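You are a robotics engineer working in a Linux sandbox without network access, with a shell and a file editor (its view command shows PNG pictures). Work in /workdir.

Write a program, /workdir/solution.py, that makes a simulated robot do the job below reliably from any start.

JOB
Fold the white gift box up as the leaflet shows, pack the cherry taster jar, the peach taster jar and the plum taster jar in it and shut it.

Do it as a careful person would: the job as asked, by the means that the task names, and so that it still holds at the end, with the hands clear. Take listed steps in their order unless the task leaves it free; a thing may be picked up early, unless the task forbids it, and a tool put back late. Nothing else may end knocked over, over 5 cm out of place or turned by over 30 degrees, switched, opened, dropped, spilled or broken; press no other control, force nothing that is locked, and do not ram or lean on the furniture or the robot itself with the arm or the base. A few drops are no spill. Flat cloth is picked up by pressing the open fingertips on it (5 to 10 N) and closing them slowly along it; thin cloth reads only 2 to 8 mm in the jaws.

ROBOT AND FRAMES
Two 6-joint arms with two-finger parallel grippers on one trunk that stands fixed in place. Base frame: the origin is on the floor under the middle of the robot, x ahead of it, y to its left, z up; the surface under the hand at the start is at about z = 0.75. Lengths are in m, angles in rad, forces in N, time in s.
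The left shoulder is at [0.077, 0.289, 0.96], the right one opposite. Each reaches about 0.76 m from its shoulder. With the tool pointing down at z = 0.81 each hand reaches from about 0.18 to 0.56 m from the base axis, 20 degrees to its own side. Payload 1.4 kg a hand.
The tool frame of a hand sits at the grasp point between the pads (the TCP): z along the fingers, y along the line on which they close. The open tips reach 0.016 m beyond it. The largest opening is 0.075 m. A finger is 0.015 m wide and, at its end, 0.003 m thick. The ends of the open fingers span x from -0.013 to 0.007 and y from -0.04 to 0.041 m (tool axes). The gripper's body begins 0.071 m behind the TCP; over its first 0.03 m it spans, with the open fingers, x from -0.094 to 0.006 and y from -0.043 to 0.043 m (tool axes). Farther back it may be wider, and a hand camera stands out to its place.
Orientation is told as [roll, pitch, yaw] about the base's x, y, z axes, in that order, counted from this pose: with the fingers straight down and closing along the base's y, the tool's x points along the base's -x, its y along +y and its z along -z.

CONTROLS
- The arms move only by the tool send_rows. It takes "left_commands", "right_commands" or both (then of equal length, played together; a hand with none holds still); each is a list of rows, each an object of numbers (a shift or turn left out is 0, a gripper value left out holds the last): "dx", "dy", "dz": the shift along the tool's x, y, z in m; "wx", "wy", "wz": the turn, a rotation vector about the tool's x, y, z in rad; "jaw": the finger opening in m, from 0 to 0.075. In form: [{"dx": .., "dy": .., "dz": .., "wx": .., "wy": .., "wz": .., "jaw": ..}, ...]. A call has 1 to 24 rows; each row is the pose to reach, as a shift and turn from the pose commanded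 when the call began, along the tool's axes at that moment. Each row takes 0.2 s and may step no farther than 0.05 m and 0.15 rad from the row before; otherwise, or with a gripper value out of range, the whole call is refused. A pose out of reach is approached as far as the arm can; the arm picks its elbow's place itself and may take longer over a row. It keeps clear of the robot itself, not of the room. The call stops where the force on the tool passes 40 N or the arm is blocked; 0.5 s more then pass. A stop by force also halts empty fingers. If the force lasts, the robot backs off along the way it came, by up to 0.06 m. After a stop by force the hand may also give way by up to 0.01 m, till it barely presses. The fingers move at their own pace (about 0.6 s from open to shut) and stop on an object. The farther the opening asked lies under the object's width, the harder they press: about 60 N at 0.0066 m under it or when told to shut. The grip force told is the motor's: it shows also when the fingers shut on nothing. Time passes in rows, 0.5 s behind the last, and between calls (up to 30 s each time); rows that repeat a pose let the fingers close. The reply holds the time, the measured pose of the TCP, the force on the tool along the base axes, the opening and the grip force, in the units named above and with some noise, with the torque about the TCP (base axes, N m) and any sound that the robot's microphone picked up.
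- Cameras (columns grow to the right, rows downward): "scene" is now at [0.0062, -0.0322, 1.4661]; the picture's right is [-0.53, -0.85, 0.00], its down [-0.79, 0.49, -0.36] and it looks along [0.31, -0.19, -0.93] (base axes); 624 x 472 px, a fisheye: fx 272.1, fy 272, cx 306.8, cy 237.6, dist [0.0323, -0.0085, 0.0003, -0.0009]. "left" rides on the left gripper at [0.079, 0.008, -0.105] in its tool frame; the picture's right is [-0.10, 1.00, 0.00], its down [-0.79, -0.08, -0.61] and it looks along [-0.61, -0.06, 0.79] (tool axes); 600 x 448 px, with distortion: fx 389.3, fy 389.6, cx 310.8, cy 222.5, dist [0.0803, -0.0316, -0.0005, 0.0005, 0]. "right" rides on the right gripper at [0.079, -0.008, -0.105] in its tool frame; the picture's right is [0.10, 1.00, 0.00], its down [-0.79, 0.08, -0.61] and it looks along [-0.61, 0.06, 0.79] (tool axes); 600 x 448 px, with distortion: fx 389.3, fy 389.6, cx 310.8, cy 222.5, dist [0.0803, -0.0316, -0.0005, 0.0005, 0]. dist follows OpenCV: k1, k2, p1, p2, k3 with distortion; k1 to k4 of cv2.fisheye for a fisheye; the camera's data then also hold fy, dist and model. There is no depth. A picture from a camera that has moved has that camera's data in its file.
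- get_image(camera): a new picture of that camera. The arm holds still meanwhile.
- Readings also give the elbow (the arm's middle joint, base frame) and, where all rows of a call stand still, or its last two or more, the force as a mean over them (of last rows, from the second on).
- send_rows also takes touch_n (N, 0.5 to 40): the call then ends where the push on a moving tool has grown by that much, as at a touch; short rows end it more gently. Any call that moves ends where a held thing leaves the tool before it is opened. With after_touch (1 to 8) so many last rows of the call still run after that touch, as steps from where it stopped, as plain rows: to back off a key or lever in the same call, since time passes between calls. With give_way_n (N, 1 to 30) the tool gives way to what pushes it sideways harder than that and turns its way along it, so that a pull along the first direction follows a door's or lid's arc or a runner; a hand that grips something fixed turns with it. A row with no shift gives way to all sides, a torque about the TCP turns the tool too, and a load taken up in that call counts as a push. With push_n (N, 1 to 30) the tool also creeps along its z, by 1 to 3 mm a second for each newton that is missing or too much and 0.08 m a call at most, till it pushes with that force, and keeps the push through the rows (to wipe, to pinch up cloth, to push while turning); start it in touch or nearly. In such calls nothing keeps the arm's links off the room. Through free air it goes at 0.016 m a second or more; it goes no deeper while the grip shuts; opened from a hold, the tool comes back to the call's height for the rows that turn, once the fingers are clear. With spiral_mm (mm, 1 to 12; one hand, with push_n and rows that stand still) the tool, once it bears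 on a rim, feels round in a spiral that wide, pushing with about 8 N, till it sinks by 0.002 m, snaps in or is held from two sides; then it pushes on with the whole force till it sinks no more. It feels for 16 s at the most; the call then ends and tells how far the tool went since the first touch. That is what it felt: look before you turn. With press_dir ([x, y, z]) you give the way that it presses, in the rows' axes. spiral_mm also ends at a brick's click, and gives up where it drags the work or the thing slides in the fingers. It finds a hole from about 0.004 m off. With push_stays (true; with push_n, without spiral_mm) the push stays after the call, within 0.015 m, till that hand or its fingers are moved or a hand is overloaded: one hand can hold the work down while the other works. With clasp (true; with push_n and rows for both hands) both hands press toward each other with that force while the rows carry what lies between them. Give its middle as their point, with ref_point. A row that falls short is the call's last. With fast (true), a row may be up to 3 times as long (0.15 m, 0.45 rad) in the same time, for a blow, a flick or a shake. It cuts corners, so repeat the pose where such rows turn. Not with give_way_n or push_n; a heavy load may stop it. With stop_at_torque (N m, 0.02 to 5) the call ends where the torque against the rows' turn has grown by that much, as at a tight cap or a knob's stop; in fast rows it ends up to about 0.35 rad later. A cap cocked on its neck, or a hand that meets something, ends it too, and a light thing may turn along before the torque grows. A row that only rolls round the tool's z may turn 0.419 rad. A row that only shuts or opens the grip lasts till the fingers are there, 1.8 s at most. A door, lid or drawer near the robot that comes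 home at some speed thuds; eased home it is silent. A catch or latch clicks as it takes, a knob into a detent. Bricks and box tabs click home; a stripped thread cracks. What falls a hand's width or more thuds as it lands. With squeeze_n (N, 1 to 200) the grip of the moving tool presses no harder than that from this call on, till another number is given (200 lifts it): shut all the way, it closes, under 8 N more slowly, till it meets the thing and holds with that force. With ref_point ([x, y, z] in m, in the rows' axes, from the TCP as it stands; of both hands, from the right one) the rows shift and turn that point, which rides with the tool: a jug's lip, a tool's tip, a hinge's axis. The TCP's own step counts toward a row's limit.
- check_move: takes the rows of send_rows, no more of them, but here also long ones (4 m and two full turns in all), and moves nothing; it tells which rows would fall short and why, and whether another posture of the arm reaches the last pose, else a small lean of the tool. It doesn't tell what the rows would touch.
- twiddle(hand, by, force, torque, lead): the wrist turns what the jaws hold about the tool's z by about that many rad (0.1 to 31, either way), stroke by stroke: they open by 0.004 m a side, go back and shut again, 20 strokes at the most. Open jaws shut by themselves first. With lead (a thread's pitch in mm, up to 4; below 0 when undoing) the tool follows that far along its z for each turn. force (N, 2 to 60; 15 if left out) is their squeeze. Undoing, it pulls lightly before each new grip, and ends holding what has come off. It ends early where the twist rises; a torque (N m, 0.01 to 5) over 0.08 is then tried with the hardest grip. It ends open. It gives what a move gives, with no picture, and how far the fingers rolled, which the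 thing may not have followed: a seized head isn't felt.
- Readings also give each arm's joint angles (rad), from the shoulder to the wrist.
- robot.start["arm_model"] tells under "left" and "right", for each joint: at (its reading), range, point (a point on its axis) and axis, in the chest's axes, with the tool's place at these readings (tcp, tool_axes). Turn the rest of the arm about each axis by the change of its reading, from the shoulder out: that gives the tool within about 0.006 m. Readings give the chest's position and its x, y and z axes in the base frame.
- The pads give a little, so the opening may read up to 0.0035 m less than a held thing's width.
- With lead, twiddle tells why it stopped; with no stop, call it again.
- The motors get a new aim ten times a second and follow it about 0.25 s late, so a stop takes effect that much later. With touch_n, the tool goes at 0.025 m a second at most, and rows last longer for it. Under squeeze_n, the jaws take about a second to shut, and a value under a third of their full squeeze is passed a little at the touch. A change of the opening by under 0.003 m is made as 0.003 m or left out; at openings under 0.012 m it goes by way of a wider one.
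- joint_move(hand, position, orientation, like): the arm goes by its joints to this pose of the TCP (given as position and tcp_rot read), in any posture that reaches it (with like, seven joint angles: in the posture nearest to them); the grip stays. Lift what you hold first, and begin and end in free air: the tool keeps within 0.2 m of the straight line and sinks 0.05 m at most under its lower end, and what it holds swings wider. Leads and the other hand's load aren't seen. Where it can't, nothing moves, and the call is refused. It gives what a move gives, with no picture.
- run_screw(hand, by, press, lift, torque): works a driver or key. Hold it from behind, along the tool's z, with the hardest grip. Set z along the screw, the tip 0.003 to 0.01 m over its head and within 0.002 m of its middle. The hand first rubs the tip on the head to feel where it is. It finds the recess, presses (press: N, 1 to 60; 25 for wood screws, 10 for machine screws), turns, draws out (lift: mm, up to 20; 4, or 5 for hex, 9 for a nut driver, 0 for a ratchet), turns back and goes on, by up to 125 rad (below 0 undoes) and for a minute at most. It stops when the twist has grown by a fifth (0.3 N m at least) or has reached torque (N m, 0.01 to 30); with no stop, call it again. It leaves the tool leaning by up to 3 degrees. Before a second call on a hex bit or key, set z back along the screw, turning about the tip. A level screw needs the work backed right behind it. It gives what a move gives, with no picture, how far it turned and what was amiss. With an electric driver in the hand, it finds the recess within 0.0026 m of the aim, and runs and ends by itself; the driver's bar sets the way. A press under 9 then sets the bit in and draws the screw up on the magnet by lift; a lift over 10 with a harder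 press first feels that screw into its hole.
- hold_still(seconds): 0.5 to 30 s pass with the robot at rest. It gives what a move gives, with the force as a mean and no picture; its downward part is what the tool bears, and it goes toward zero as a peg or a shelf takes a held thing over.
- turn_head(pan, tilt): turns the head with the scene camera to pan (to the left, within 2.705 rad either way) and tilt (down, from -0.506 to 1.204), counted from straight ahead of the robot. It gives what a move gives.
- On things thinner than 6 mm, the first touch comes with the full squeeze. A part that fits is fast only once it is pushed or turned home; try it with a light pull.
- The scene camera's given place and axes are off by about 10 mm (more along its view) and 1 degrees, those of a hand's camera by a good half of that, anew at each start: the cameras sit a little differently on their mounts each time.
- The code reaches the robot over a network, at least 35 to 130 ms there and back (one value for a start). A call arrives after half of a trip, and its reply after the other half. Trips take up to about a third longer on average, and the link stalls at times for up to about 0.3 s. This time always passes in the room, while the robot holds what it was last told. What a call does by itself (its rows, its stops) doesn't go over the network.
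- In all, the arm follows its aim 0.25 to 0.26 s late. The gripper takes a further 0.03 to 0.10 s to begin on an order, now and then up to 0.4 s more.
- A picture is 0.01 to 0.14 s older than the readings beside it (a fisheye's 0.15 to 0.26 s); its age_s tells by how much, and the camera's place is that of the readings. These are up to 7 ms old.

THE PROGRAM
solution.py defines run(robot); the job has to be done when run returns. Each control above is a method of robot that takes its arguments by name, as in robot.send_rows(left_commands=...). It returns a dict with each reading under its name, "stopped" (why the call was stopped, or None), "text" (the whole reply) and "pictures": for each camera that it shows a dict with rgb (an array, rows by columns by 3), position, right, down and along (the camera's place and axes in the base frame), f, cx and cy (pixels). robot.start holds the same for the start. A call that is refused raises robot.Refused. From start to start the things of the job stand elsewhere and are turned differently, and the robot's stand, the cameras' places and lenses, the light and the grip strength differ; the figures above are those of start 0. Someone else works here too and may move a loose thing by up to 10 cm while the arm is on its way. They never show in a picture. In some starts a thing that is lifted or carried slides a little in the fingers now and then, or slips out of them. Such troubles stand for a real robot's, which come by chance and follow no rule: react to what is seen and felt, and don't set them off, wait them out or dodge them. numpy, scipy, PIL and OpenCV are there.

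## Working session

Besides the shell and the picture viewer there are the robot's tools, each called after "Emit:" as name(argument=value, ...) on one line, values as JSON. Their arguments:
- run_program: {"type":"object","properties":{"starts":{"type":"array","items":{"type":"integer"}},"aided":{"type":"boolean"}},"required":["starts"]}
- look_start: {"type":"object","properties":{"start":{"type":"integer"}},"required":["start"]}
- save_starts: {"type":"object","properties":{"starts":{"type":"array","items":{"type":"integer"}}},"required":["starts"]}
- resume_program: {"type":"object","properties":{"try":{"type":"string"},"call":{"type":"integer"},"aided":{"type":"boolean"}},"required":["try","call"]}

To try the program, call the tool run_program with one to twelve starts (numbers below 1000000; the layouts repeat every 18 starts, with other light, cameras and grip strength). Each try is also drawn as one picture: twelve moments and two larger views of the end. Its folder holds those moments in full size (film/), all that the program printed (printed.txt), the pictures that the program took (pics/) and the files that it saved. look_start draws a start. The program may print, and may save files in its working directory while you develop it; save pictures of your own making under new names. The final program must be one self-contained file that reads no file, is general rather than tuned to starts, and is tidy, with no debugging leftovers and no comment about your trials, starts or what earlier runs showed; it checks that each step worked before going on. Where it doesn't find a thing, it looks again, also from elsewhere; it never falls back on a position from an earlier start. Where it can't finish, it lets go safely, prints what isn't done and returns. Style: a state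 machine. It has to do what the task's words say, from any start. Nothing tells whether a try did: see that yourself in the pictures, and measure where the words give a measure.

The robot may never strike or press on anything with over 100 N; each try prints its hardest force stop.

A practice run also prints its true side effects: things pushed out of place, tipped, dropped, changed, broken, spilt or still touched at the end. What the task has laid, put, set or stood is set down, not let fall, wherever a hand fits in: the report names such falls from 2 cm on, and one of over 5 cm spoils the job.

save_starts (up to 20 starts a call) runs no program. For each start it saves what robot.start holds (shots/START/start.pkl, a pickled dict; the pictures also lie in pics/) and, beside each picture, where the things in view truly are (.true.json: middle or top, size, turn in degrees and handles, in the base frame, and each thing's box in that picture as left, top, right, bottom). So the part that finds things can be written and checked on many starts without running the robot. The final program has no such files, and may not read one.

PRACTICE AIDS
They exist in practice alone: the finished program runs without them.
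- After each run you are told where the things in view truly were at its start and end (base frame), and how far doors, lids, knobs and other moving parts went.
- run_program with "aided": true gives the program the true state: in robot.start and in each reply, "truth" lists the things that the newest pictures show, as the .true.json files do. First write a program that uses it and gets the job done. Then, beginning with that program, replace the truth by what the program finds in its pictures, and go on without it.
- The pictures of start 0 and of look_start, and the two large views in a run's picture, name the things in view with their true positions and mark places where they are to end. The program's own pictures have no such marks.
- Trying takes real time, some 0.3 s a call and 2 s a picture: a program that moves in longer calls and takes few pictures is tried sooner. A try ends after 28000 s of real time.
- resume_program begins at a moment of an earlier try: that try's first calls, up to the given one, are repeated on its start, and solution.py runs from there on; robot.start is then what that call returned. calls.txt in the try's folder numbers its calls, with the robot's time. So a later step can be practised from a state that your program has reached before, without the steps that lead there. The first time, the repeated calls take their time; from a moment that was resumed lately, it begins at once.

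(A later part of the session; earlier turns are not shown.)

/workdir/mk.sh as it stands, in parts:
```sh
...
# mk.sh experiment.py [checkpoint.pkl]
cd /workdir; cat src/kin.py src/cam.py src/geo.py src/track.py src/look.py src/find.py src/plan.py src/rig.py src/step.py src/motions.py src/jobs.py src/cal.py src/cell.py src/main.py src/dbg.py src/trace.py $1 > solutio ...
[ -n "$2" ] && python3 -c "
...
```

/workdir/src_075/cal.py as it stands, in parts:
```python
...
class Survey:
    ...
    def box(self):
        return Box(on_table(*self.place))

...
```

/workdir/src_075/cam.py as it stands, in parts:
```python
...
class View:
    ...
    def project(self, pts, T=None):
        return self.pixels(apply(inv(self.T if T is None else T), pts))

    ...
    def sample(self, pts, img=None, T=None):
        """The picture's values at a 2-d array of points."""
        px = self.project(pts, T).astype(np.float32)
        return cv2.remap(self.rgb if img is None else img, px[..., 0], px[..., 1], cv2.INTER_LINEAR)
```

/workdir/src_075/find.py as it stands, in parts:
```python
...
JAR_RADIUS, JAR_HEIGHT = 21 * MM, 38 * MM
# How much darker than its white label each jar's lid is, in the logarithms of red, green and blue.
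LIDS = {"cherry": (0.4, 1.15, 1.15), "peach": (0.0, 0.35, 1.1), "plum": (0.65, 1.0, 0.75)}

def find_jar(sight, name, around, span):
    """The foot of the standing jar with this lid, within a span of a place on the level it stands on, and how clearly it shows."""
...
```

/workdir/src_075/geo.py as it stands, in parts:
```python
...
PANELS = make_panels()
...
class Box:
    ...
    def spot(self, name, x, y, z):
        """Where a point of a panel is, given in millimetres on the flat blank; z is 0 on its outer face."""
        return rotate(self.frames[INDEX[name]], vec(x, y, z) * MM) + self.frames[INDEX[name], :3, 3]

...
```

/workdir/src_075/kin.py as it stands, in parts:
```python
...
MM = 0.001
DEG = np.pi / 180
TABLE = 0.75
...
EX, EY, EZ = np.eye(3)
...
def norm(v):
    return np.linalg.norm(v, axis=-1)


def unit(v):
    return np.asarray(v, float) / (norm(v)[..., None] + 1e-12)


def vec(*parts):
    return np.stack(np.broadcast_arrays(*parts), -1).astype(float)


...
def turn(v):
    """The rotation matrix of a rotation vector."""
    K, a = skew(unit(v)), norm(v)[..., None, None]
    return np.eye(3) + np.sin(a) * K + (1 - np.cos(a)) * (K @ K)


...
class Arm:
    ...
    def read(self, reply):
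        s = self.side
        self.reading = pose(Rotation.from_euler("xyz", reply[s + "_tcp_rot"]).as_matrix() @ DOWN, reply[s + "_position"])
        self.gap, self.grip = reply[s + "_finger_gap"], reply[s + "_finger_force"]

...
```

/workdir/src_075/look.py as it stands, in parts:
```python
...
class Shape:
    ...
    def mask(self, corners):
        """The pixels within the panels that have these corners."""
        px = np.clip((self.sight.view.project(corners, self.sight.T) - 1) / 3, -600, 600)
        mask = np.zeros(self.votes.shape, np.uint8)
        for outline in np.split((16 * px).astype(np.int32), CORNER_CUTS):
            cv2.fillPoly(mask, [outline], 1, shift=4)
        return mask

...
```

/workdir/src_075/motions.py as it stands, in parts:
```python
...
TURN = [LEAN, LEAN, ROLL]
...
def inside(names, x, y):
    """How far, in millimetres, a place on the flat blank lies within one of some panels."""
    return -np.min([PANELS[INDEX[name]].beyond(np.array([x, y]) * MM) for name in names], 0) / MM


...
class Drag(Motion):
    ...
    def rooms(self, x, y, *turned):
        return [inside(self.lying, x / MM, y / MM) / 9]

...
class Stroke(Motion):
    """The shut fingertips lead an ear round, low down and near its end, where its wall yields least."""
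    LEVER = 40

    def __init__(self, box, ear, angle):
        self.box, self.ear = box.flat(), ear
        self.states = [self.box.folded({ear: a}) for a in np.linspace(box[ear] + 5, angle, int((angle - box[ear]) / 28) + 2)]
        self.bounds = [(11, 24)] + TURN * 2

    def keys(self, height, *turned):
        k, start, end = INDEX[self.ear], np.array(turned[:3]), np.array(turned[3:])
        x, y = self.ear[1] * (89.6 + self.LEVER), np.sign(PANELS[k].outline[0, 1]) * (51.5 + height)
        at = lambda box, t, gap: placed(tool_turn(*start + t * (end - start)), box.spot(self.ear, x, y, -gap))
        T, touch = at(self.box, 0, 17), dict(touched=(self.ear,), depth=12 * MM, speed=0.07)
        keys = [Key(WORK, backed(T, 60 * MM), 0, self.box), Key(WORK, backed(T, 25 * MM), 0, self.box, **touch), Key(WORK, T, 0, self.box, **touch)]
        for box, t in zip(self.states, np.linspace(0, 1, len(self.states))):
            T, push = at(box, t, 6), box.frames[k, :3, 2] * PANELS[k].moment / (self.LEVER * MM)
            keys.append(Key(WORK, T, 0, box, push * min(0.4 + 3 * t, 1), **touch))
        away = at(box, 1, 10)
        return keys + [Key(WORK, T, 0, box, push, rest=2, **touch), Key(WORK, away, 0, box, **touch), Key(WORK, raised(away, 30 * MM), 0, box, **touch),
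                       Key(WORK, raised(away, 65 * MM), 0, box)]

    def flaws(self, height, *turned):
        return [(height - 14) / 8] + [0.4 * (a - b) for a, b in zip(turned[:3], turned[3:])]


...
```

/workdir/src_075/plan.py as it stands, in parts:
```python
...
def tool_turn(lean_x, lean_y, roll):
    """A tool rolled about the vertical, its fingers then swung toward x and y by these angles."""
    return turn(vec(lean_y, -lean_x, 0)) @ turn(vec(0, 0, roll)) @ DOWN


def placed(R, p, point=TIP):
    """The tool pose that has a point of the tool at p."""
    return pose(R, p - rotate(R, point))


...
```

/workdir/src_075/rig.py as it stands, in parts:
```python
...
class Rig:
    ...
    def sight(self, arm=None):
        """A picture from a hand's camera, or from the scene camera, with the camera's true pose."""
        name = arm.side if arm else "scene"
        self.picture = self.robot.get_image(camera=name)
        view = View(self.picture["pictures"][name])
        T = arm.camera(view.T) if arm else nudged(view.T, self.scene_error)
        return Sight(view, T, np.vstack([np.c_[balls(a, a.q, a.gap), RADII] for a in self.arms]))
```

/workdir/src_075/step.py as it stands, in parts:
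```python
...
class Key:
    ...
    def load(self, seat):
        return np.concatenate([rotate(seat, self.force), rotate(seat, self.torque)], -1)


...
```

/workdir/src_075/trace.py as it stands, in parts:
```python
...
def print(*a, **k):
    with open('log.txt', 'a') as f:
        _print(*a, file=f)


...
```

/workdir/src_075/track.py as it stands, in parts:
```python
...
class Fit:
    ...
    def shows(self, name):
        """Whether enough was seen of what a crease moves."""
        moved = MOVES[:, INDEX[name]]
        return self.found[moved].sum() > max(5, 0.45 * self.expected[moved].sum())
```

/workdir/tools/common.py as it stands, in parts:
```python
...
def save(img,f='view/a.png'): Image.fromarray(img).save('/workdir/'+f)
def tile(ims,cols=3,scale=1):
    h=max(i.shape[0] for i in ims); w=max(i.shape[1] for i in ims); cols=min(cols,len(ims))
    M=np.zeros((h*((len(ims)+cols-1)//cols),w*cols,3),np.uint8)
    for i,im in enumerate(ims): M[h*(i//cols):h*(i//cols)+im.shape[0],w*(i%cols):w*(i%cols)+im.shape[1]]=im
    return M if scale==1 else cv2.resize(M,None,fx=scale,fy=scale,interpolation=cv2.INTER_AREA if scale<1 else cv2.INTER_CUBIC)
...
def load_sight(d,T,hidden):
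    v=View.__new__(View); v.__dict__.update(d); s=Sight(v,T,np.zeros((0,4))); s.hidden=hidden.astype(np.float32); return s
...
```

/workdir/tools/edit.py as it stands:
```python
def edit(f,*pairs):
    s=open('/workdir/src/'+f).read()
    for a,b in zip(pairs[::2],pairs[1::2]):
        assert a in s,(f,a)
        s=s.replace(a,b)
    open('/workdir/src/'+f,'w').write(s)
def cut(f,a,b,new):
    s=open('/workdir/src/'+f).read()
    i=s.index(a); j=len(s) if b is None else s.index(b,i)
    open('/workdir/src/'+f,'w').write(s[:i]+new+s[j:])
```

```bash
cd /workdir; grep -n -B6 -A6 "40 N" runs/075_start28/log.txt | cut -c1-230; grep -n -B6 -A4 "40 N" runs/075_start27/log.txt | cut -c1-230; grep -i -E "hardest|force" runs/075_start2[78]/printed.txt | head; sed -n 180,187p runs/075_start28/calls.txt | cut -c1-300; cat src/rig.py
```

```text
102-460 look3 sh0.94  box(0.387 0.179 0.751 y9 t0) ERR -6 3 y-0.0  cpu 0
103-460 -- PLAN n179 
104-460 plan lift the floor off the table: l cost 10 room 1.37 cpu 1 
105-460 -- FOLD n179 lift the floor off the table
106-464 do Press+Pry l -74 80 0.00 -0.00 1.05 -74 0.07 0.79 0.39 0.18 0.16
107-465    . l -74,81,10 F 0,0,-2 g0 ft1/2 |  (393 176 y9 t0)
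108:466 TEXT n184 stopped in row 3 (left hand): the force on the tool passed its limit at 40 N (the readings are from after the stop); the commanded pose is now the measured one F [-0.3, -0.3, -0.1] [-0.1, -0.6, 0.4]
109-466    . l -78,83,3 F 0,0,0 g0 ft0/0 |  (393 176 y9 t0)
110-469    . l -79,83,70 F 0,1,3 g0 ft4/0 |  (393 176 y9 t0)
111:fold: a move was stopped: stopped in row 3 (left hand): the force on the tool passed its limit at 40 N (the readings are from after the stop); the commanded pose is now the measured one
112-469 -- RECOVER n186 
113-475 -- INSPECT n188 
114-475 look1 sh0.88 lO=2 lT=2 lI=3 box(0.388 0.179 0.750 y9 t0) ERR -5 3 y0.2  cpu 0
115-484 look3 sh0.91  box(0.387 0.179 0.751 y9 t0) ERR -6 3 y-0.0  cpu 1
116-484 -- PLAN n194 
117-484 plan lift the floor off the table: l cost 11 room 1.42 cpu 1 
69-423 look3 sh0.91  box(0.446 0.221 0.750 y93 t0) ERR 12 6 y0.9  cpu 0
70-423 -- PLAN n149 
71-423 plan lift the floor off the table: r cost 2 room 1.24 cpu 4 -> (0.40 0.17 144)
72-423 -- RESEAT n149 
73-434 do Drag+Drag r -0.07 0.15 0.01 0.02 -2.08 0.00 -0.01 -2.08 0.06 -0.02 0.02 -0.03 -1.87 -0.01 0.00 -1.86 0.45 0.22 1.62
74-444    . l 56,-20,1 F 0,0,-6 g0 ft5/10 |  (434 215 y92 t0)
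75:448 TEXT n156 stopped in row 16 (right hand): the force on the tool passed its limit at 40 N (the readings are from after the stop); the commanded pose is now the measured one F [-0.7, -0.3, 1.0] [-0.5, -1.2, 0.6]
76-448    . l 4,78,4 F 0,0,0 g0 ft1/1 |  (391 184 y123 t0)
77-451    . l 5,83,69 F 0,0,2 g0 ft1/1 |  (391 184 y123 t0)
78-454    . r -205,92,66 F 0,0,2 g0 ft0/1 |  (391 184 y123 t0)
79:reseat: a move was stopped: stopped in row 16 (right hand): the force on the tool passed its limit at 40 N (the readings are from after the stop); the commanded pose is now the measured one
80-454 -- RECOVER n160 
81-460 -- INSPECT n162 
82-460 look1 sh0.75  box(0.404 0.190 0.750 y124 t0) ERR 13 6 y1.1  cpu 0
83-468 look3 sh0.79  box(0.404 0.191 0.751 y124 t0) ERR 13 7 y1.1  cpu 0
180 464.2 s send_rows
181 464.2 s get_image
182 464.3 s get_image
183 465.4 s send_rows
184 466.4 s send_rows
185 467.7 s send_rows
186 469.3 s send_rows
187 473.6 s send_rows


# ---------------------------------------------------------------- the robot

class Rig:
    """Moves the arms along paths of true joint angles, and takes pictures."""

    def __init__(self, robot):
        self.robot = robot
        self.arms = [Arm(robot.start, side) for side in ("left", "right")]
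        self.scene_error = np.zeros(6)
        self.reply, self.clicks = robot.start, 0

    def other(self, arm):
        return self.arms[arm is self.arms[0]]

    def take(self, reply):
        self.reply = reply
        self.clicks += "click" in reply["text"]
        for arm in self.arms:
            arm.read(reply)
        return reply

    def rows(self, ways, speed):
        """For each arm the aims of its joints and its opening in every row, along straight lines between given ones."""
        ways = {arm: np.vstack([arm.aims, way]) for arm, way in ways.items()}
        stops = np.arange(len(next(iter(ways.values()))))
        along = lambda way, t: np.stack([np.interp(t, stops, k) for k in way.T], -1)
        t, steps = np.linspace(0, stops[-1], 16 * stops[-1] + 1), []
        for arm, way in ways.items():
            fine = along(way, t)
            T = arm.chain.forward(fine[:, :6])[0]
            steps += [norm(np.diff(T[:, :3, 3], axis=0)) / (0.2 * speed),
                      norm(rotvec(T[1:, :3, :3] @ np.swapaxes(T[:-1, :3, :3], 1, 2))) / min(0.13, 1.2 * speed),
                      np.abs(np.diff(fine[:, :6], axis=0)).max(1) / 0.16, np.abs(np.diff(fine[:, 6])) / 0.02]
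        count = np.r_[0, np.cumsum(np.max(steps, 0) + 1e-6)]
        t = np.interp(np.linspace(0, count[-1], int(count[-1]) + 2)[1:], count, t)
        return {arm: along(way, t) for arm, way in ways.items()}

    def send(self, paths, options):
        """One call's worth of rows; gives how many were done before a stop or one that fell short, else None."""
        commands, poses = {}, {}
        for arm, path in paths.items():
            poses[arm] = np.array([arm.aim, *arm.chain.forward(path[:24, :6])[0]])
            commands[arm.side + "_commands"] = rows = []
            for D, jaw in zip(inv(arm.aim) @ poses[arm][1:], path[:, 6]):
                rows.append(dict(zip(("dx", "dy", "dz", "wx", "wy", "wz"), map(float, np.r_[D[:3, 3], rotvec(D[:3, :3])]))))
                if abs(jaw - arm.jaw) > 4 * MM or (jaw == path[-1, 6] and jaw != arm.jaw):
                    rows[-1]["jaw"] = arm.jaw = float(np.clip(jaw, 0, WIDE))
            arm.aim = poses[arm][-1]
        reply = self.take(self.robot.send_rows(**commands, **options))
        if reply["stopped"]:
            row = re.search(r"stopped in row (\d+)", reply["text"])
            done = int(row[1]) - 1 if row else len(rows) - 1
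            for arm in self.arms:
                arm.aim = arm.reading
            for arm, path in paths.items():
                arm.jaw = path[done, 6]
            return done
        short = re.search(r"out of reach.*?row (\d+).*?short by ([\d.]+) m and ([\d.]+) rad", reply["text"])
        if short:
            for arm in paths:
                last, missed = poses[arm][int(short[1]) - 1:][:2]
                step = difference(missed, last)
                lost = (float(short[2]) + 0.1 * float(short[3])) / (norm(step[3:]) + 0.1 * norm(step[:3]) + 1e-9)
                arm.aim, arm.astray = nudged(last, max(1 - lost, 0) * step), True
            return int(short[1]) - 1

    def follow(self, ways, speed, rest=0, persist=0, **options):
        """Play aims of the joints; so many times go on although something slid out from between the fingers."""
        idle = {arm: arm.aims[None] for arm in self.arms if arm not in ways}
        paths = {arm: np.vstack([path] + [path[-1]] * rest) for arm, path in self.rows(ways, speed).items()}
        for first in range(0, len(next(iter(paths.values()))), 24):
            done = self.send({arm: path[first:] for arm, path in paths.items()}, options)
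            if done is not None:
                slid = "left the tool" in str(self.reply["stopped"])
                if slid and idle:
                    self.send(self.rows(idle, speed), {})
                rest_of_way = {arm: path[first + done:] for arm, path in paths.items()}
                return bool(slid and persist) and self.follow(rest_of_way, speed, rest, persist - 1, **options)
        return True

    def move_together(self, motions, speed=0.18, dwell=0, exact=False, **options):
        """Take arms through true joint angles, leaning on the soft joints so that the fingertips exert given loads."""
        ways = {arm: np.c_[qs - arm.bend(qs) + arm.give(qs, loads) + arm.trim, np.broadcast_to(jaws, len(qs))]
                for arm, (qs, jaws, loads) in motions.items()}
        done = self.follow(ways, speed, **options)
        if done and dwell:
            self.take(self.robot.hold_still(seconds=dwell))
        for arm in motions if done and exact else ():
            self.home_in(arm, motions[arm][0][-1])
        return done

    def home_in(self, arm, q):
        """Add to an arm's aims what friction keeps its joints short of some angles."""
        miss = lambda: norm(apply(arm.tool_at(q), TIP) - apply(arm.tool, TIP))
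        for _ in range(3):
            if 1.5 * MM < miss() < 14 * MM:
                arm.trim = arm.trim + q - arm.q
                self.move(arm, q, rest=1)
        if miss() > 8 * MM:
            raise Trouble("the %s hand meets something" % arm.side)

    def settle(self, arm):
        """In free air, tell an arm its pose anew if a row has fallen short."""
        if arm.astray:
            T, angles = arm.reading, self.reply[arm.side + "_joint angles"]
            turned = Rotation.from_matrix(T[:3, :3] @ DOWN).as_euler("xyz")
            try:
                self.take(self.robot.joint_move(hand=arm.side, position=T[:3, 3].tolist(), orientation=turned.tolist(), like=list(angles)))
                arm.aim, arm.astray = T, False
            except self.robot.Refused:
                pass

    def move(self, arm, qs, jaws=None, **options):
        return self.move_together({arm: (np.atleast_2d(qs), arm.jaw if jaws is None else jaws, np.zeros(6))}, **options)

    def sight(self, arm=None):
        """A picture from a hand's camera, or from the scene camera, with the camera's true pose."""
        name = arm.side if arm else "scene"
        self.picture = self.robot.get_image(camera=name)
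        view = View(self.picture["pictures"][name])
        T = arm.camera(view.T) if arm else nudged(view.T, self.scene_error)
        return Sight(view, T, np.vstack([np.c_[balls(a, a.q, a.gap), RADII] for a in self.arms]))
```

```bash
cd /workdir; ls runs/075_start28 | grep -v -E "^(cp|look|moved)" ; grep -rl -i "hardest" runs/07[2-5]* 2>/dev/null | head; cat runs/075_start28/printed.txt | head; grep -h "40 N" runs/07*/log.txt | grep TEXT | cut -c1-120; grep -c "" runs/075_start28/calls.txt
```

```text
calls.txt
film
film.png
log.txt
pics
printed.txt
solution.py
END 1982 [] troubles 1 crashes 0
170 TEXT n61 stopped in row 6 (right hand): the force on the tool passed its limit at 40 N (the readings are from after 
415 TEXT n173 stopped in row 24 (right hand): the force on the tool passed its limit at 40 N (the readings are from afte
448 TEXT n156 stopped in row 16 (right hand): the force on the tool passed its limit at 40 N (the readings are from afte
466 TEXT n184 stopped in row 3 (left hand): the force on the tool passed its limit at 40 N (the readings are from after 
840
```

```bash
cd /workdir; cat > /tmp/w/ed.py <<'EOF'
exec(open('/workdir/tools/edit.py').read())
edit('motions.py','''        return [inside(self.lying, x / MM, y / MM) / 9]''','''        return [inside(self.lying, x / MM, y / MM) / 15]''',
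'''    """The shut fingertips lead an ear round, low down and near its end, where its wall yields least."""''',
'''    """The shut fingertips lead an ear round near its end; they begin low down, where its wall yields least, and rise to lift it over the floor."""''',
'''        self.bounds = [(11, 24)] + TURN * 2''','''        self.bounds = [(11, 16)] + TURN * 2''',
'''        x, y = self.ear[1] * (89.6 + self.LEVER), np.sign(PANELS[k].outline[0, 1]) * (51.5 + height)
        at = lambda box, t, gap: placed(tool_turn(*start + t * (end - start)), box.spot(self.ear, x, y, -gap))
        T, touch''','''
        def at(box, t, gap):
            y = np.sign(PANELS[k].outline[0, 1]) * (51.5 + height + np.interp(box[self.ear], (-10, 70), (0, 8)))
            return placed(tool_turn(*start + t * (end - start)), box.spot(self.ear, self.ear[1] * (89.6 + self.LEVER), y, -gap))

        T, touch''','''        return [(height - 14) / 8] +''','''        return [(height - 11) / 3] +''')
EOF
python3 /tmp/w/ed.py; cat tools/jarset.py; grep -h " jar " runs/075_start{27,18,24}/log.txt | grep -v plan | cut -c1-100
```

```text
exec(open('/workdir/tools/common.py').read())
def jar_views(run,st):
    d=f'/workdir/runs/{run}_start{st}'; f=d+'/log.txt' if os.path.exists(d+'/log.txt') else d+'/printed.txt'
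    calls=[(int(l.split()[0]),float(l.split()[1])) for l in open(d+'/calls.txt') if 'get_image' in l]
    cps=numbered(d+'/cp*.pkl'); num=lambda g:int(re.findall(r'\d+',os.path.basename(g))[0])
    L=open(f).read().split('\n'); g=[l for l in L if ' cal ' in l][0]
    gs=np.array([list(map(float,l.split('ERR')[1].split()[:2])) for l in L if ' look3' in l and 'ERR' in l]); gauge=np.r_[np.median(gs,0)*MM,0]
    out=[]; state=None
    for l in L:
        m=re.match(r'(\d+) -- (\w+) n(\d+) ?(\w*)',l)
        if m: state,n0,name=m[2],int(m[3]),m[4]
        m2=re.match(r'(\d+) jar (\w+) .*true \[\[(.*)\]\]',l); m3=re.match(r'(\d+) do Ferry',l) if state=='PLACE_JAR' else None
        if not (m2 or m3): continue
        t=int((m2 or m3)[1]); cp=[c for c in cps if num(c)<=n0][-1]
        ns=[n for n,tt in calls if n>n0 and tt<t+2.5]
        if len(ns)<(1 if m2 else 2): print("skip",st,l[:40]); continue
        n=ns[-1] if m2 else ns[-2]
        pf=pic_file(run,st,n); cam=os.path.basename(pf)[:-4].split('_')[1]
        if cam=='scene': continue
        c=cell_from(cp); arm=c.arms[cam=='right']; v=loadpic(pf); T=arm.camera(v.T)
        if m2: true=np.array(eval(m2[3]))+gauge-[0,0,0.019]
        else:
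            tr=np.array(TRUE[name+' taster jar']['centre'])+gauge; rel=apply(inv(arm.tool),tr); true=apply(T@inv(arm.mount),rel)-[0,0,0.019]
        tool=T@inv(arm.mount); q=arm.solve(tool)[0]
        out.append(dict(tag=f'{run}.{st}.{n}',kind='held' if m3 else state[:4],name=name,sight=Sight(v,T,np.c_[balls(arm,q,0.041 if m3 else 0.075 if state=='PICK_JAR' else 0.052),RADII]),true=true,tool=tool))
    return out
if __name__=='__main__' and len(sys.argv)>1:
    S=[v for a in sys.argv[1:] for v in jar_views(*a.split('.'))]
    pickle.dump([dict(v,sight=(v['sight'].view.__dict__,v['sight'].T,v['sight'].hidden>0)) for v in S],open('/tmp/jars.pkl','wb')); print(len(S))
1698 jar cherry 0.87 [ 0.537 -0.09   0.754] true [[0.524, -0.089, 0.773]]
1704 jar cherry 1.62 [ 0.54  -0.081  0.754] true [[0.524, -0.089, 0.773]]
1781 jar cherry 1.41 [0.4   0.047 0.753] true [[0.385, 0.041, 0.772]]
1789 jar peach 0.25 [ 0.597 -0.135  0.754] true [[0.58, -0.145, 0.773]]
1795 jar peach 0.22 [ 0.597 -0.136  0.754] true [[0.58, -0.145, 0.773]]
1795 jar peach 0.19 [ 0.599 -0.138  0.75 ] true [[0.58, -0.145, 0.773]]
1803 jar peach 1.06 [ 0.596 -0.137  0.754] true [[0.58, -0.145, 0.773]]
1823 jar peach 0.26 [ 0.598 -0.139  0.754] true [[0.58, -0.145, 0.773]]
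1854 jar peach 0.60 [0.426 0.083 0.753] true [[0.411, 0.077, 0.772]]
1862 jar plum 0.04 [ 0.597 -0.14   0.754] true [[0.637, -0.202, 0.773]]
1867 jar plum 0.86 [ 0.652 -0.19   0.754] true [[0.637, -0.202, 0.773]]
1873 jar plum 1.19 [ 0.653 -0.192  0.754] true [[0.637, -0.202, 0.773]]
1894 jar plum 0.86 [ 0.654 -0.194  0.754] true [[0.637, -0.202, 0.773]]
1923 jar plum 0.52 [0.375 0.014 0.753] true [[0.363, 0.004, 0.772]]
1140 jar cherry 1.45 [ 0.36  -0.165  0.754] true [[0.357, -0.165, 0.773]]
1172 jar cherry 1.45 [0.387 0.037 0.753] true [[0.384, 0.037, 0.772]]
1181 jar peach 0.95 [ 0.44  -0.174  0.754] true [[0.437, -0.173, 0.773]]
1213 jar peach 1.03 [0.415 0.074 0.753] true [[0.411, 0.073, 0.772]]
1221 jar plum 1.08 [ 0.52  -0.183  0.754] true [[0.516, -0.181, 0.773]]
1250 jar plum 0.96 [0.364 0.007 0.753] true [[0.361, 0.003, 0.772]]
1080 jar cherry 1.46 [ 0.335 -0.269  0.754] true [[0.336, -0.274, 0.773]]
1109 jar cherry 1.08 [0.393 0.027 0.753] true [[0.393, 0.021, 0.772]]
1116 jar peach 0.91 [ 0.389 -0.268  0.754] true [[0.39, -0.274, 0.773]]
1120 jar peach 0.74 [ 0.39  -0.267  0.754] true [[0.39, -0.274, 0.773]]
1151 jar peach 0.77 [0.418 0.062 0.753] true [[0.417, 0.056, 0.772]]
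1160 jar plum 1.06 [ 0.491 -0.305  0.754] true [[0.491, -0.312, 0.773]]
1188 jar plum 0.85 [ 0.373 -0.009  0.753] true [[0.37, -0.018, 0.772]]
```

```bash
cd /workdir; export OMP_NUM_THREADS=1; python3 tools/jarset.py 075.27 075.18 075.24 075.28 074.3 074.8 074.12 2>&1 | tail -3; cat > tools/jartest.py <<'EOF'
exec(open('/workdir/tools/common.py').read())
S=pickle.load(open('/tmp/jars.pkl','rb')); ims=[]; out=[]
for v in S:
    if v['kind']=='held': continue
    s=load_sight(*v['sight']); around=np.r_[v['true'][:2]+[0.004,-0.003],TABLE+0.004]
    r={n:find_jar(s,n,around,0.014+0.02) for n in LIDS}
    sc,foot=r[v['name']]
    out.append('%s %s %s %.2f d%.0f [%s]'%(v['tag'],v['kind'],v['name'][:2],sc,1000*norm((foot-v['true'])[:2]),' '.join('%.2f'%r[n][0] for n in LIDS if n!=v['name'])))
    if sc<float(sys.argv[1]):
        p=s.view.project(v['true']+[0,0,.038],s.T).astype(int); im=cv2.copyMakeBorder(s.view.rgb,100,100,100,100,0)[max(p[1],0):max(p[1],0)+200,max(p[0],0):max(p[0],0)+200].copy()
        if im.size: cv2.putText(im,v['tag']+' %.2f'%sc,(2,12),0,.4,(255,255,0),1); ims.append(im)
print('\n'.join(' | '.join(out[i:i+3]) for i in range(0,len(out),3)))
if ims: save(tile(ims[:24],6))
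EOF
python3 tools/jartest.py 0.65
```

```text
94
075.27.667 PICK ch 0.91 d6 [0.00 0.18] | 075.27.669 PICK ch 1.62 d3 [0.00 0.32] | 075.27.707 PLAC ch 1.39 d1 [0.00 0.40]
075.27.709 PICK pe 0.24 d6 [0.07 0.00] | 075.27.713 SEEK pe 1.04 d4 [0.00 0.00] | 075.27.722 PICK pe 0.27 d4 [0.04 0.00]
075.27.742 PLAC pe 0.62 d1 [0.00 0.00] | 075.27.744 PICK pl 0.15 d6 [0.18 0.00] | 075.27.748 SEEK pl 1.18 d4 [0.21 0.00]
075.27.757 PICK pl 0.87 d4 [0.10 0.00] | 075.27.776 PLAC pl 0.49 d4 [0.12 0.00] | 075.18.479 PICK ch 1.49 d1 [0.00 0.29]
075.18.500 PLAC ch 1.41 d1 [0.00 0.34] | 075.18.502 PICK pe 0.92 d1 [0.00 0.00] | 075.18.524 PLAC pe 1.03 d1 [0.00 0.08]
075.18.526 PICK pl 1.07 d1 [0.22 0.00] | 075.18.545 PLAC pl 0.96 d3 [0.23 0.00] | 075.24.460 PICK ch 1.43 d1 [0.00 0.20]
075.24.480 PLAC ch 1.11 d1 [0.00 0.42] | 075.24.482 PICK pe 0.90 d1 [0.00 0.00] | 075.24.484 PICK pe 0.73 d4 [0.00 0.00]
075.24.506 PLAC pe 0.78 d3 [0.00 0.01] | 075.24.509 PICK pl 1.07 d2 [0.21 0.00] | 075.24.527 PLAC pl 0.87 d4 [0.05 0.00]
075.28.559 PICK ch 0.00 d5 [0.00 0.00] | 075.28.563 SEEK ch 0.13 d8 [0.00 0.04] | 075.28.572 PICK ch 0.00 d5 [0.00 0.00]
075.28.593 PLAC ch 0.00 d5 [0.00 0.00] | 075.28.597 SEEK ch 0.00 d5 [0.00 0.00] | 075.28.600 SEEK ch 0.00 d5 [0.00 0.00]
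075.28.603 SEEK ch 0.00 d5 [0.00 0.00] | 075.28.605 SEEK ch 0.00 d5 [0.00 0.00] | 075.28.609 SEEK ch 0.00 d5 [0.00 0.00]
075.28.611 SEEK ch 0.31 d18 [0.00 0.07] | 075.28.613 SEEK ch 0.00 d5 [0.00 0.00] | 075.28.622 PICK pe 1.13 d3 [0.00 0.00]
075.28.643 PLAC pe 1.02 d3 [0.00 0.00] | 075.28.646 PICK pl 0.00 d5 [0.00 0.00] | 075.28.650 SEEK pl 0.11 d7 [0.12 0.00]
075.28.652 SEEK pl 1.26 d1 [0.09 0.00] | 074.3.479 PICK ch 1.54 d1 [0.00 0.36] | 074.3.492 PLAC ch 1.26 d1 [0.00 0.54]
074.3.494 PICK pe 1.19 d1 [0.00 0.00] | 074.3.507 PLAC pe 1.07 d2 [0.00 0.00] | 074.3.510 PICK pl 1.13 d2 [0.31 0.00]
074.3.524 PLAC pl 0.92 d2 [0.08 0.00] | 074.8.507 PICK ch 1.58 d0 [0.00 0.35] | 074.8.509 PICK ch 1.46 d1 [0.00 0.30]
074.8.521 PLAC ch 1.43 d2 [0.00 0.34] | 074.8.524 PICK pe 0.18 d8 [0.00 0.00] | 074.8.528 SEEK pe 0.88 d1 [0.00 0.00]
074.8.567 PICK pe 0.50 d3 [0.00 0.00] | 074.8.580 PLAC pe 0.91 d3 [0.00 0.00] | 074.8.583 PICK pl 1.09 d6 [0.22 0.00]
074.8.585 PICK pl 1.02 d5 [0.24 0.00] | 074.8.599 PLAC pl 1.21 d1 [0.26 0.00] | 074.12.521 PICK ch 1.07 d7 [0.00 0.31]
074.12.534 PLAC ch 0.52 d4 [0.00 0.39] | 074.12.536 PICK pe 0.40 d4 [0.00 0.00] | 074.12.540 SEEK pe 1.07 d4 [0.00 0.00]
074.12.549 PICK pe 0.33 d5 [0.01 0.01] | 074.12.554 SEEK pe 1.09 d4 [0.00 0.00] | 074.12.563 PICK pe 0.34 d5 [0.00 0.00]
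074.12.567 SEEK pe 1.11 d4 [0.00 0.00] | 074.12.576 PICK pe 0.42 d4 [0.00 0.00] | 074.12.580 SEEK pe 1.11 d4 [0.00 0.00]
074.12.589 PICK pe 0.39 d5 [0.00 0.00] | 074.12.593 SEEK pe 1.13 d3 [0.00 0.00] | 074.12.604 PICK pe 0.39 d6 [0.01 0.00]
074.12.608 SEEK pe 1.12 d3 [0.00 0.00] | 074.12.619 PICK pe 0.50 d4 [0.05 0.00] | 074.12.632 PLAC pe 0.76 d2 [0.00 0.00]
074.12.650 PICK pl 1.10 d2 [0.28 0.00] | 074.12.663 PLAC pl 0.61 d4 [0.09 0.00]
```

View /workdir/view/a.png

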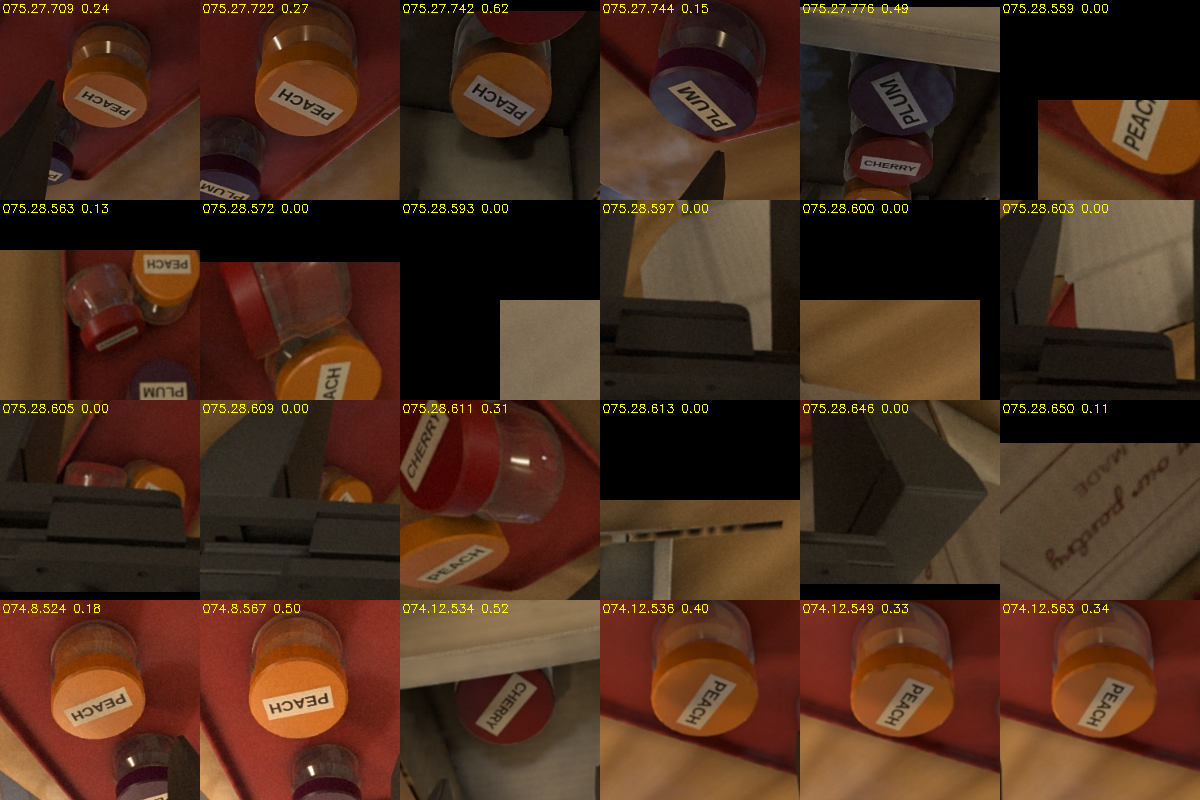

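```bash
cd /workdir; export OMP_NUM_THREADS=1; cat > /tmp/w/jt.py <<'EOF'
exec(open('/workdir/tools/common.py').read())
S=[v for v in pickle.load(open('/tmp/jars.pkl','rb')) if v['kind']!='held']
def feats(sight, around, span):
    step = max(MM, span / 130)
    axis = np.arange(-span, span, step)
    grid = around + vec(axis[:, None], axis, JAR_HEIGHT)
    colour = np.log(sight.view.sample(grid, T=sight.T) + np.float32(8))
    reach = int(JAR_RADIUS / step)
    clear = cv2.erode(sight.view.sample(grid, 1 - sight.hidden, sight.T), np.ones((reach, reach)), borderValue=0) > 0.5
    patch = vec(*np.ogrid[-reach:reach + 1, -reach:reach + 1]) * step / MM
    mean = lambda mask: cv2.filter2D(colour, -1, mask / np.float32(mask.sum()))
    out=[]
    for yaw in np.arange(0, 180, 15) * DEG:
        along, across = np.moveaxis(patch @ turn(yaw * EZ)[:2, :2], -1, 0)
        label, lid = mean((abs(along) < 14.5) & (abs(across) < 6)), norm(patch) < 19
        out.append(np.array([label - mean(lid & (s * across > 7) & (t * along > 0)) for s in (1, -1) for t in (1, -1)]))
    return grid,clear,np.array(out)
rows=[]
for v in S:
    if v['tag'].startswith('075.28') and v['name']=='cherry': continue
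    s=load_sight(*v['sight']); around=np.r_[v['true'][:2],TABLE+0.004]
    grid,clear,D=feats(s,around,0.03)
    near=(norm((grid-v['true'])[...,:2])<0.007)&clear
    if not near.any(): continue
    g=(D[...,1]+D[...,2]).min(1)*near; k,i,j=np.unravel_index(g.argmax(),g.shape)
    d=D[k,:,i,j]; rows.append((v['name'],v['tag'],d.mean(0),d.std(0)))
for n in LIDS:
    print(n,LIDS[n]); print(' | '.join('%s %.2f %.2f %.2f'%(t[4:],*m) for nn,t,m,s in rows if nn==n))
EOF
python3 /tmp/w/jt.py
```

```text
cherry (0.4, 1.15, 1.15)
27.667 0.29 0.97 0.99 | 27.669 0.41 1.47 1.38 | 27.707 0.38 1.24 1.19 | 18.479 0.38 1.39 1.34 | 18.500 0.41 1.37 1.28 | 24.460 0.36 1.35 1.29 | 24.480 0.43 1.25 1.08 | 3.479 0.37 1.18 1.17 | 3.492 0.42 1.24 1.07 | 8.507 0.37 1.24 1.22 | 8.509 0.36 1.17 1.16 | 8.521 0.34 1.07 1.10 | 12.521 0.33 1.09 1.00 | 12.534 0.36 0.80 0.74
peach (0.0, 0.35, 1.1)
27.709 -0.02 0.32 0.55 | 27.713 -0.05 0.36 1.34 | 27.722 -0.03 0.31 0.65 | 27.742 0.08 0.39 0.95 | 18.502 -0.04 0.35 1.13 | 18.524 -0.03 0.37 1.21 | 24.482 -0.05 0.35 1.19 | 24.484 -0.00 0.39 1.01 | 24.506 -0.04 0.34 0.95 | 28.622 -0.05 0.35 1.33 | 28.643 -0.01 0.39 1.21 | 3.494 -0.04 0.37 1.44 | 3.507 -0.03 0.38 1.28 | 8.524 -0.08 0.18 0.43 | 8.528 -0.06 0.32 1.17 | 8.567 -0.02 0.31 0.76 | 8.580 -0.05 0.35 1.41 | 12.536 -0.02 0.34 0.81 | 12.540 -0.02 0.36 1.31 | 12.549 -0.01 0.33 0.73 | 12.554 -0.03 0.35 1.32 | 12.563 -0.00 0.34 0.78 | 12.567 -0.03 0.35 1.29 | 12.576 -0.02 0.33 0.82 | 12.580 -0.03 0.36 1.39 | 12.589 -0.01 0.34 0.76 | 12.593 -0.03 0.35 1.31 | 12.604 -0.06 0.28 0.74 | 12.608 -0.02 0.35 1.30 | 12.619 -0.03 0.33 0.90 | 12.632 -0.04 0.32 1.07
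plum (0.65, 1.0, 0.75)
27.744 0.56 0.70 0.32 | 27.748 0.83 1.26 0.77 | 27.757 0.69 1.03 0.60 | 27.776 0.42 0.60 0.48 | 18.526 0.76 1.19 0.72 | 18.545 0.85 1.24 0.79 | 24.509 0.77 1.19 0.70 | 24.527 0.69 0.96 0.60 | 28.650 0.10 0.16 0.17 | 28.652 0.82 1.19 0.81 | 3.510 0.80 1.22 0.76 | 3.524 0.86 1.23 0.77 | 8.583 0.72 1.05 0.68 | 8.585 0.74 1.18 0.69 | 8.599 0.77 1.17 0.76 | 12.650 0.75 1.20 0.73 | 12.663 0.82 1.08 0.65
```

```bash
cd /workdir; export OMP_NUM_THREADS=1; cat > /tmp/w/ed.py <<'EOF'
exec(open('/workdir/tools/edit.py').read())
cut('find.py','LIDS = {',None,'''LIDS = {"cherry": (0.38, 1.22, 1.16), "peach": (-0.03, 0.35, 0.92), "plum": (0.76, 1.12, 0.68)}


def find_jar(sight, name, around, span):
    """The foot of the standing jar with this lid, within a span of a place on the level it stands on, and how clearly it shows."""
    step = max(MM, span / 130)
    axis = np.arange(-span, span, step)
    grid = around + vec(axis[:, None], axis, JAR_HEIGHT)
    colour = np.log(sight.view.sample(grid, T=sight.T) + np.float32(8))
    reach = int(JAR_RADIUS / step)
    clear = cv2.erode(sight.view.sample(grid, 1 - sight.hidden, sight.T), np.ones((reach, reach)), borderValue=0) > 0.5
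    patch = vec(*np.ogrid[-reach:reach + 1, -reach:reach + 1]) * step / MM
    mean = lambda mask: cv2.filter2D(colour, -1, mask / np.float32(mask.sum()))
    scores = dict.fromkeys(LIDS, np.float32(0))
    for yaw in np.arange(0, 180, 15) * DEG:
        along, across = np.moveaxis(patch @ turn(yaw * EZ)[:2, :2], -1, 0)
        label, lid = mean((abs(along) < 14.5) & (abs(across) < 6)), norm(patch) < 19
        darker = np.array([label - mean(lid & (s * across > 7) & (t * along > 0)) for s in (1, -1) for t in (1, -1)])
        for kind, tint in zip(LIDS, unit(list(LIDS.values())).astype(np.float32)):
            depth = darker @ tint
            scores[kind] = np.maximum(scores[kind], (depth - 2.5 * norm(darker - depth[..., None] * tint)).mean(0) - 1.5 * depth.std(0))
    rival = cv2.dilate(np.max([scores[kind] for kind in LIDS if kind != name], 0), np.ones((reach, reach)))
    score = scores[name] * clear * (scores[name] > rival)
    i, j = np.unravel_index(score.argmax(), score.shape)
    return score[i, j], grid[i, j] - JAR_HEIGHT * EZ
''')
EOF
python3 /tmp/w/ed.py; cat > /tmp/w/jt.py <<'EOF'
exec(open('/workdir/tools/common.py').read())
S=[v for v in pickle.load(open('/tmp/jars.pkl','rb')) if v['kind']!='held']
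out=[]; ims=[]
for v in S:
    s=load_sight(*v['sight']); around=np.r_[v['true'][:2],TABLE+0.004]
    sc,foot=find_jar(s,v['name'],around,0.03)
    c=s.view.sample(v['true'][None,None]+[0,0,.038],1-s.hidden,s.T)[0,0]
    # false positives: hide the true jar
    p=s.view.project(v['true']+[0,0,.038],s.T); e=norm(s.view.project(v['true']+[0.02,0,.038],s.T)-p)
    s.hidden=s.hidden.copy()
    if np.abs(p).max()<2000: cv2.circle(s.hidden,tuple(map(int,p)),int(min(e,200)),1,-1)
    ray=s.T[:3,2]; ctr=s.T[:3,3]+ray*(TABLE+0.004-s.T[2,3])/min(ray[2],-0.4); ctr[2]=TABLE+.004
    fp,ff=find_jar(s,v['name'],ctr,0.16)
    out.append('%s %s %.2f d%.0f fp %.2f'%(v['tag'][4:],v['name'][:2],sc,1000*norm((foot-v['true'])[:2]),fp))
    if fp>0.2:
        p=s.view.project(ff+[0,0,.038],s.T).astype(int); im=cv2.copyMakeBorder(s.view.rgb,100,100,100,100,0)[max(p[1],0):max(p[1],0)+200,max(p[0],0):max(p[0],0)+200].copy()
        if im.size: cv2.putText(im,v['tag']+' %s %.2f'%(v['name'][:2],fp),(2,12),0,.4,(255,255,0),1); ims.append(im)
print('\n'.join(' | '.join(out[i:i+5]) for i in range(0,len(out),5)))
if ims: save(tile(ims[:24],6))
EOF
time python3 /tmp/w/jt.py
```

```text
27.667 ch 0.90 d6 fp 0.05 | 27.669 ch 1.76 d3 fp 0.06 | 27.707 ch 1.46 d1 fp 0.10 | 27.709 pe 0.34 d6 fp 0.06 | 27.713 pe 0.89 d4 fp 0.00
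27.722 pe 0.37 d4 fp 0.07 | 27.742 pe 0.64 d1 fp 0.01 | 27.744 pl 0.21 d3 fp 0.48 | 27.748 pl 1.47 d4 fp 0.18 | 27.757 pl 1.19 d4 fp 0.22
27.776 pl 0.37 d3 fp 0.04 | 18.479 ch 1.59 d1 fp 0.09 | 18.500 ch 1.55 d1 fp 0.05 | 18.502 pe 0.86 d1 fp 0.00 | 18.524 pe 0.91 d1 fp 0.00
18.526 pl 1.31 d1 fp 0.25 | 18.545 pl 1.14 d1 fp 0.25 | 24.460 ch 1.53 d1 fp 0.06 | 24.480 ch 1.18 d1 fp 0.07 | 24.482 pe 0.81 d1 fp 0.01
24.484 pe 0.69 d4 fp 0.00 | 24.506 pe 0.86 d3 fp 0.00 | 24.509 pl 1.34 d3 fp 0.09 | 24.527 pl 1.09 d3 fp 0.25 | 28.559 ch 0.00 d42 fp 0.05
28.563 ch 0.11 d8 fp 0.05 | 28.572 ch 0.00 d42 fp 0.06 | 28.593 ch 0.00 d42 fp 0.04 | 28.597 ch 0.00 d42 fp 0.02 | 28.600 ch 0.00 d42 fp 0.05
28.603 ch 0.00 d42 fp 0.03 | 28.605 ch 0.00 d42 fp 0.05 | 28.609 ch 0.00 d42 fp 0.05 | 28.611 ch 0.29 d18 fp 0.03 | 28.613 ch 0.00 d42 fp 0.09
28.622 pe 0.96 d3 fp 0.00 | 28.643 pe 0.92 d3 fp 0.00 | 28.646 pl 0.00 d42 fp 0.08 | 28.650 pl 0.00 d42 fp 0.19 | 28.652 pl 1.28 d1 fp 0.19
3.479 ch 1.55 d1 fp 0.06 | 3.492 ch 1.33 d1 fp 0.07 | 3.494 pe 1.00 d1 fp 0.00 | 3.507 pe 0.92 d2 fp 0.00 | 3.510 pl 1.35 d2 fp 0.19
3.524 pl 1.19 d2 fp 0.58 | 8.507 ch 1.63 d0 fp 0.10 | 8.509 ch 1.47 d1 fp 0.09 | 8.521 ch 1.39 d2 fp 0.09 | 8.524 pe 0.25 d8 fp 0.07
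8.528 pe 0.77 d1 fp 0.00 | 8.567 pe 0.57 d3 fp 0.00 | 8.580 pe 0.76 d3 fp 0.00 | 8.583 pl 1.24 d6 fp 0.38 | 8.585 pl 1.28 d5 fp 0.33
8.599 pl 1.33 d1 fp 0.26 | 12.521 ch 1.10 d3 fp 0.05 | 12.534 ch 0.53 d4 fp 0.18 | 12.536 pe 0.46 d5 fp 0.00 | 12.540 pe 0.93 d4 fp 0.00
12.549 pe 0.41 d6 fp 0.00 | 12.554 pe 0.91 d4 fp 0.00 | 12.563 pe 0.39 d5 fp 0.00 | 12.567 pe 0.92 d4 fp 0.00 | 12.576 pe 0.48 d4 fp 0.00
12.580 pe 0.92 d4 fp 0.00 | 12.589 pe 0.46 d5 fp 0.00 | 12.593 pe 0.95 d3 fp 0.00 | 12.604 pe 0.46 d6 fp 0.00 | 12.608 pe 0.93 d3 fp 0.00
12.619 pe 0.51 d4 fp 0.00 | 12.632 pe 0.67 d2 fp 0.00 | 12.650 pl 1.28 d1 fp 0.10 | 12.663 pl 0.87 d1 fp 0.09
real	2m13.766s
user	2m3.802s
sys	0m4.439s
```

View /workdir/view/a.png

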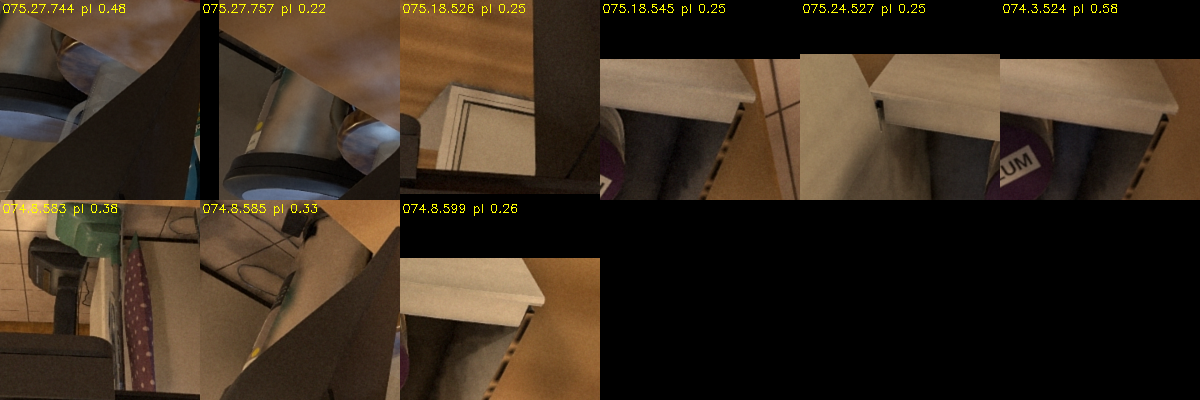

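```bash
cd /workdir; cat > /tmp/w/ed.py <<'EOF'
exec(open('/workdir/tools/edit.py').read())
edit('find.py','''    scores = dict.fromkeys(LIDS, np.float32(0))
''','''    tints = {kind: unit(tint).astype(np.float32) for kind, tint in dict(LIDS, grey=(1, 1, 1)).items()}
    scores = dict.fromkeys(tints, np.float32(0))
''','''        for kind, tint in zip(LIDS, unit(list(LIDS.values())).astype(np.float32)):''','''        for kind, tint in tints.items():''',
'''for kind in LIDS if kind != name], 0)''','''for kind in tints if kind != name], 0)''')
EOF
python3 /tmp/w/ed.py; export OMP_NUM_THREADS=1; (python3 /tmp/w/jt.py > /tmp/w/a.txt 2>&1 &); for d in runs/07[2-5]_start*; do f=$d/log.txt; [ -f $f ] || f=$d/printed.txt; awk -v d=$d '/ do /{job=$3} /-- /{st=$3} /TEXT|ALARM/{t=$0; gsub(/[0-9.]+/,"",t); print st, job, substr(t,1,90)}' $f; done | sed -e 's/(right hand)//; s/(left hand)//' | sort | uniq -c | sort -rn | head -40; grep -h -A1 -B3 ALARM runs/075_start27/log.txt | cut -c1-200
```

```text
     16 FOLD Pinch+Roll  TEXT n heard: click
      6 INSPECT Pinch  TEXT n left hand out of reach, approached as far as the arm can: row  (row : the arm woul
      5 FOLD Pinch+Roll  TEXT n stopped in row  : the held thing left the tool; the commanded pose is 
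      3 FOLD Pinch+Roll  TEXT n stopped in row  : the held thing left the tool; the commanded pose is n
      2 RESEAT Drag+Drag  TEXT n stopped in row  : the force on the tool passed its limit at  N (the re
      1 RESEAT Drag+Drag  TEXT n left hand out of reach, approached as far as the arm can: row  (row : the arm woul
      1 PLACE_JAR Ferry  ALARM (   y- t) | true F= B= lT= lI= rO= rT= rI= (  y- t)
      1 PLACE_JAR Ferry  ALARM (   y- t) | true F= B= lO= lT= lI= rO= rT= rI= (  y- t)
      1 INSPECT Press+Stroke  TEXT n left hand out of reach, approached as far as the arm can: row  (row : the arm woul
      1 FOLD Shut  TEXT n stopped in row  : the held thing left the tool; the commanded pose is n
      1 FOLD Press+Sweep  TEXT n stopped in row  : the force on the tool passed its limit at  N (the re
      1 FOLD Press+Pry  TEXT n stopped in row  : the force on the tool passed its limit at  N (the rea
      1 FOLD Press+Crimp  TEXT n stopped in row  : the held thing left the tool; the commanded pose is 
1714 -- PLAN n675 
1714 plan cherry: r cost 5 room 0.78 cpu 0 
1714 -- PLACE_JAR n675 cherry
1721 ALARM (0.405 0.045 0.750 y-124 t0) | true F=90 B=90 lO=90 lT=82 lI=98 rO=90 rT=83 rI=97 (390 40 y-124 t0)
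1721 -- INSPECT n678 
--
1732 -- PLAN n683 
1732 plan cherry: r cost 6 room 0.77 cpu 0 
1732 -- PLACE_JAR n683 cherry
1744 ALARM (0.404 0.045 0.750 y-124 t0) | true F=90 B=90 lT=82 lI=98 rO=90 rT=83 rI=97 (390 40 y-124 t0)
1744 -- INSPECT n687 
```

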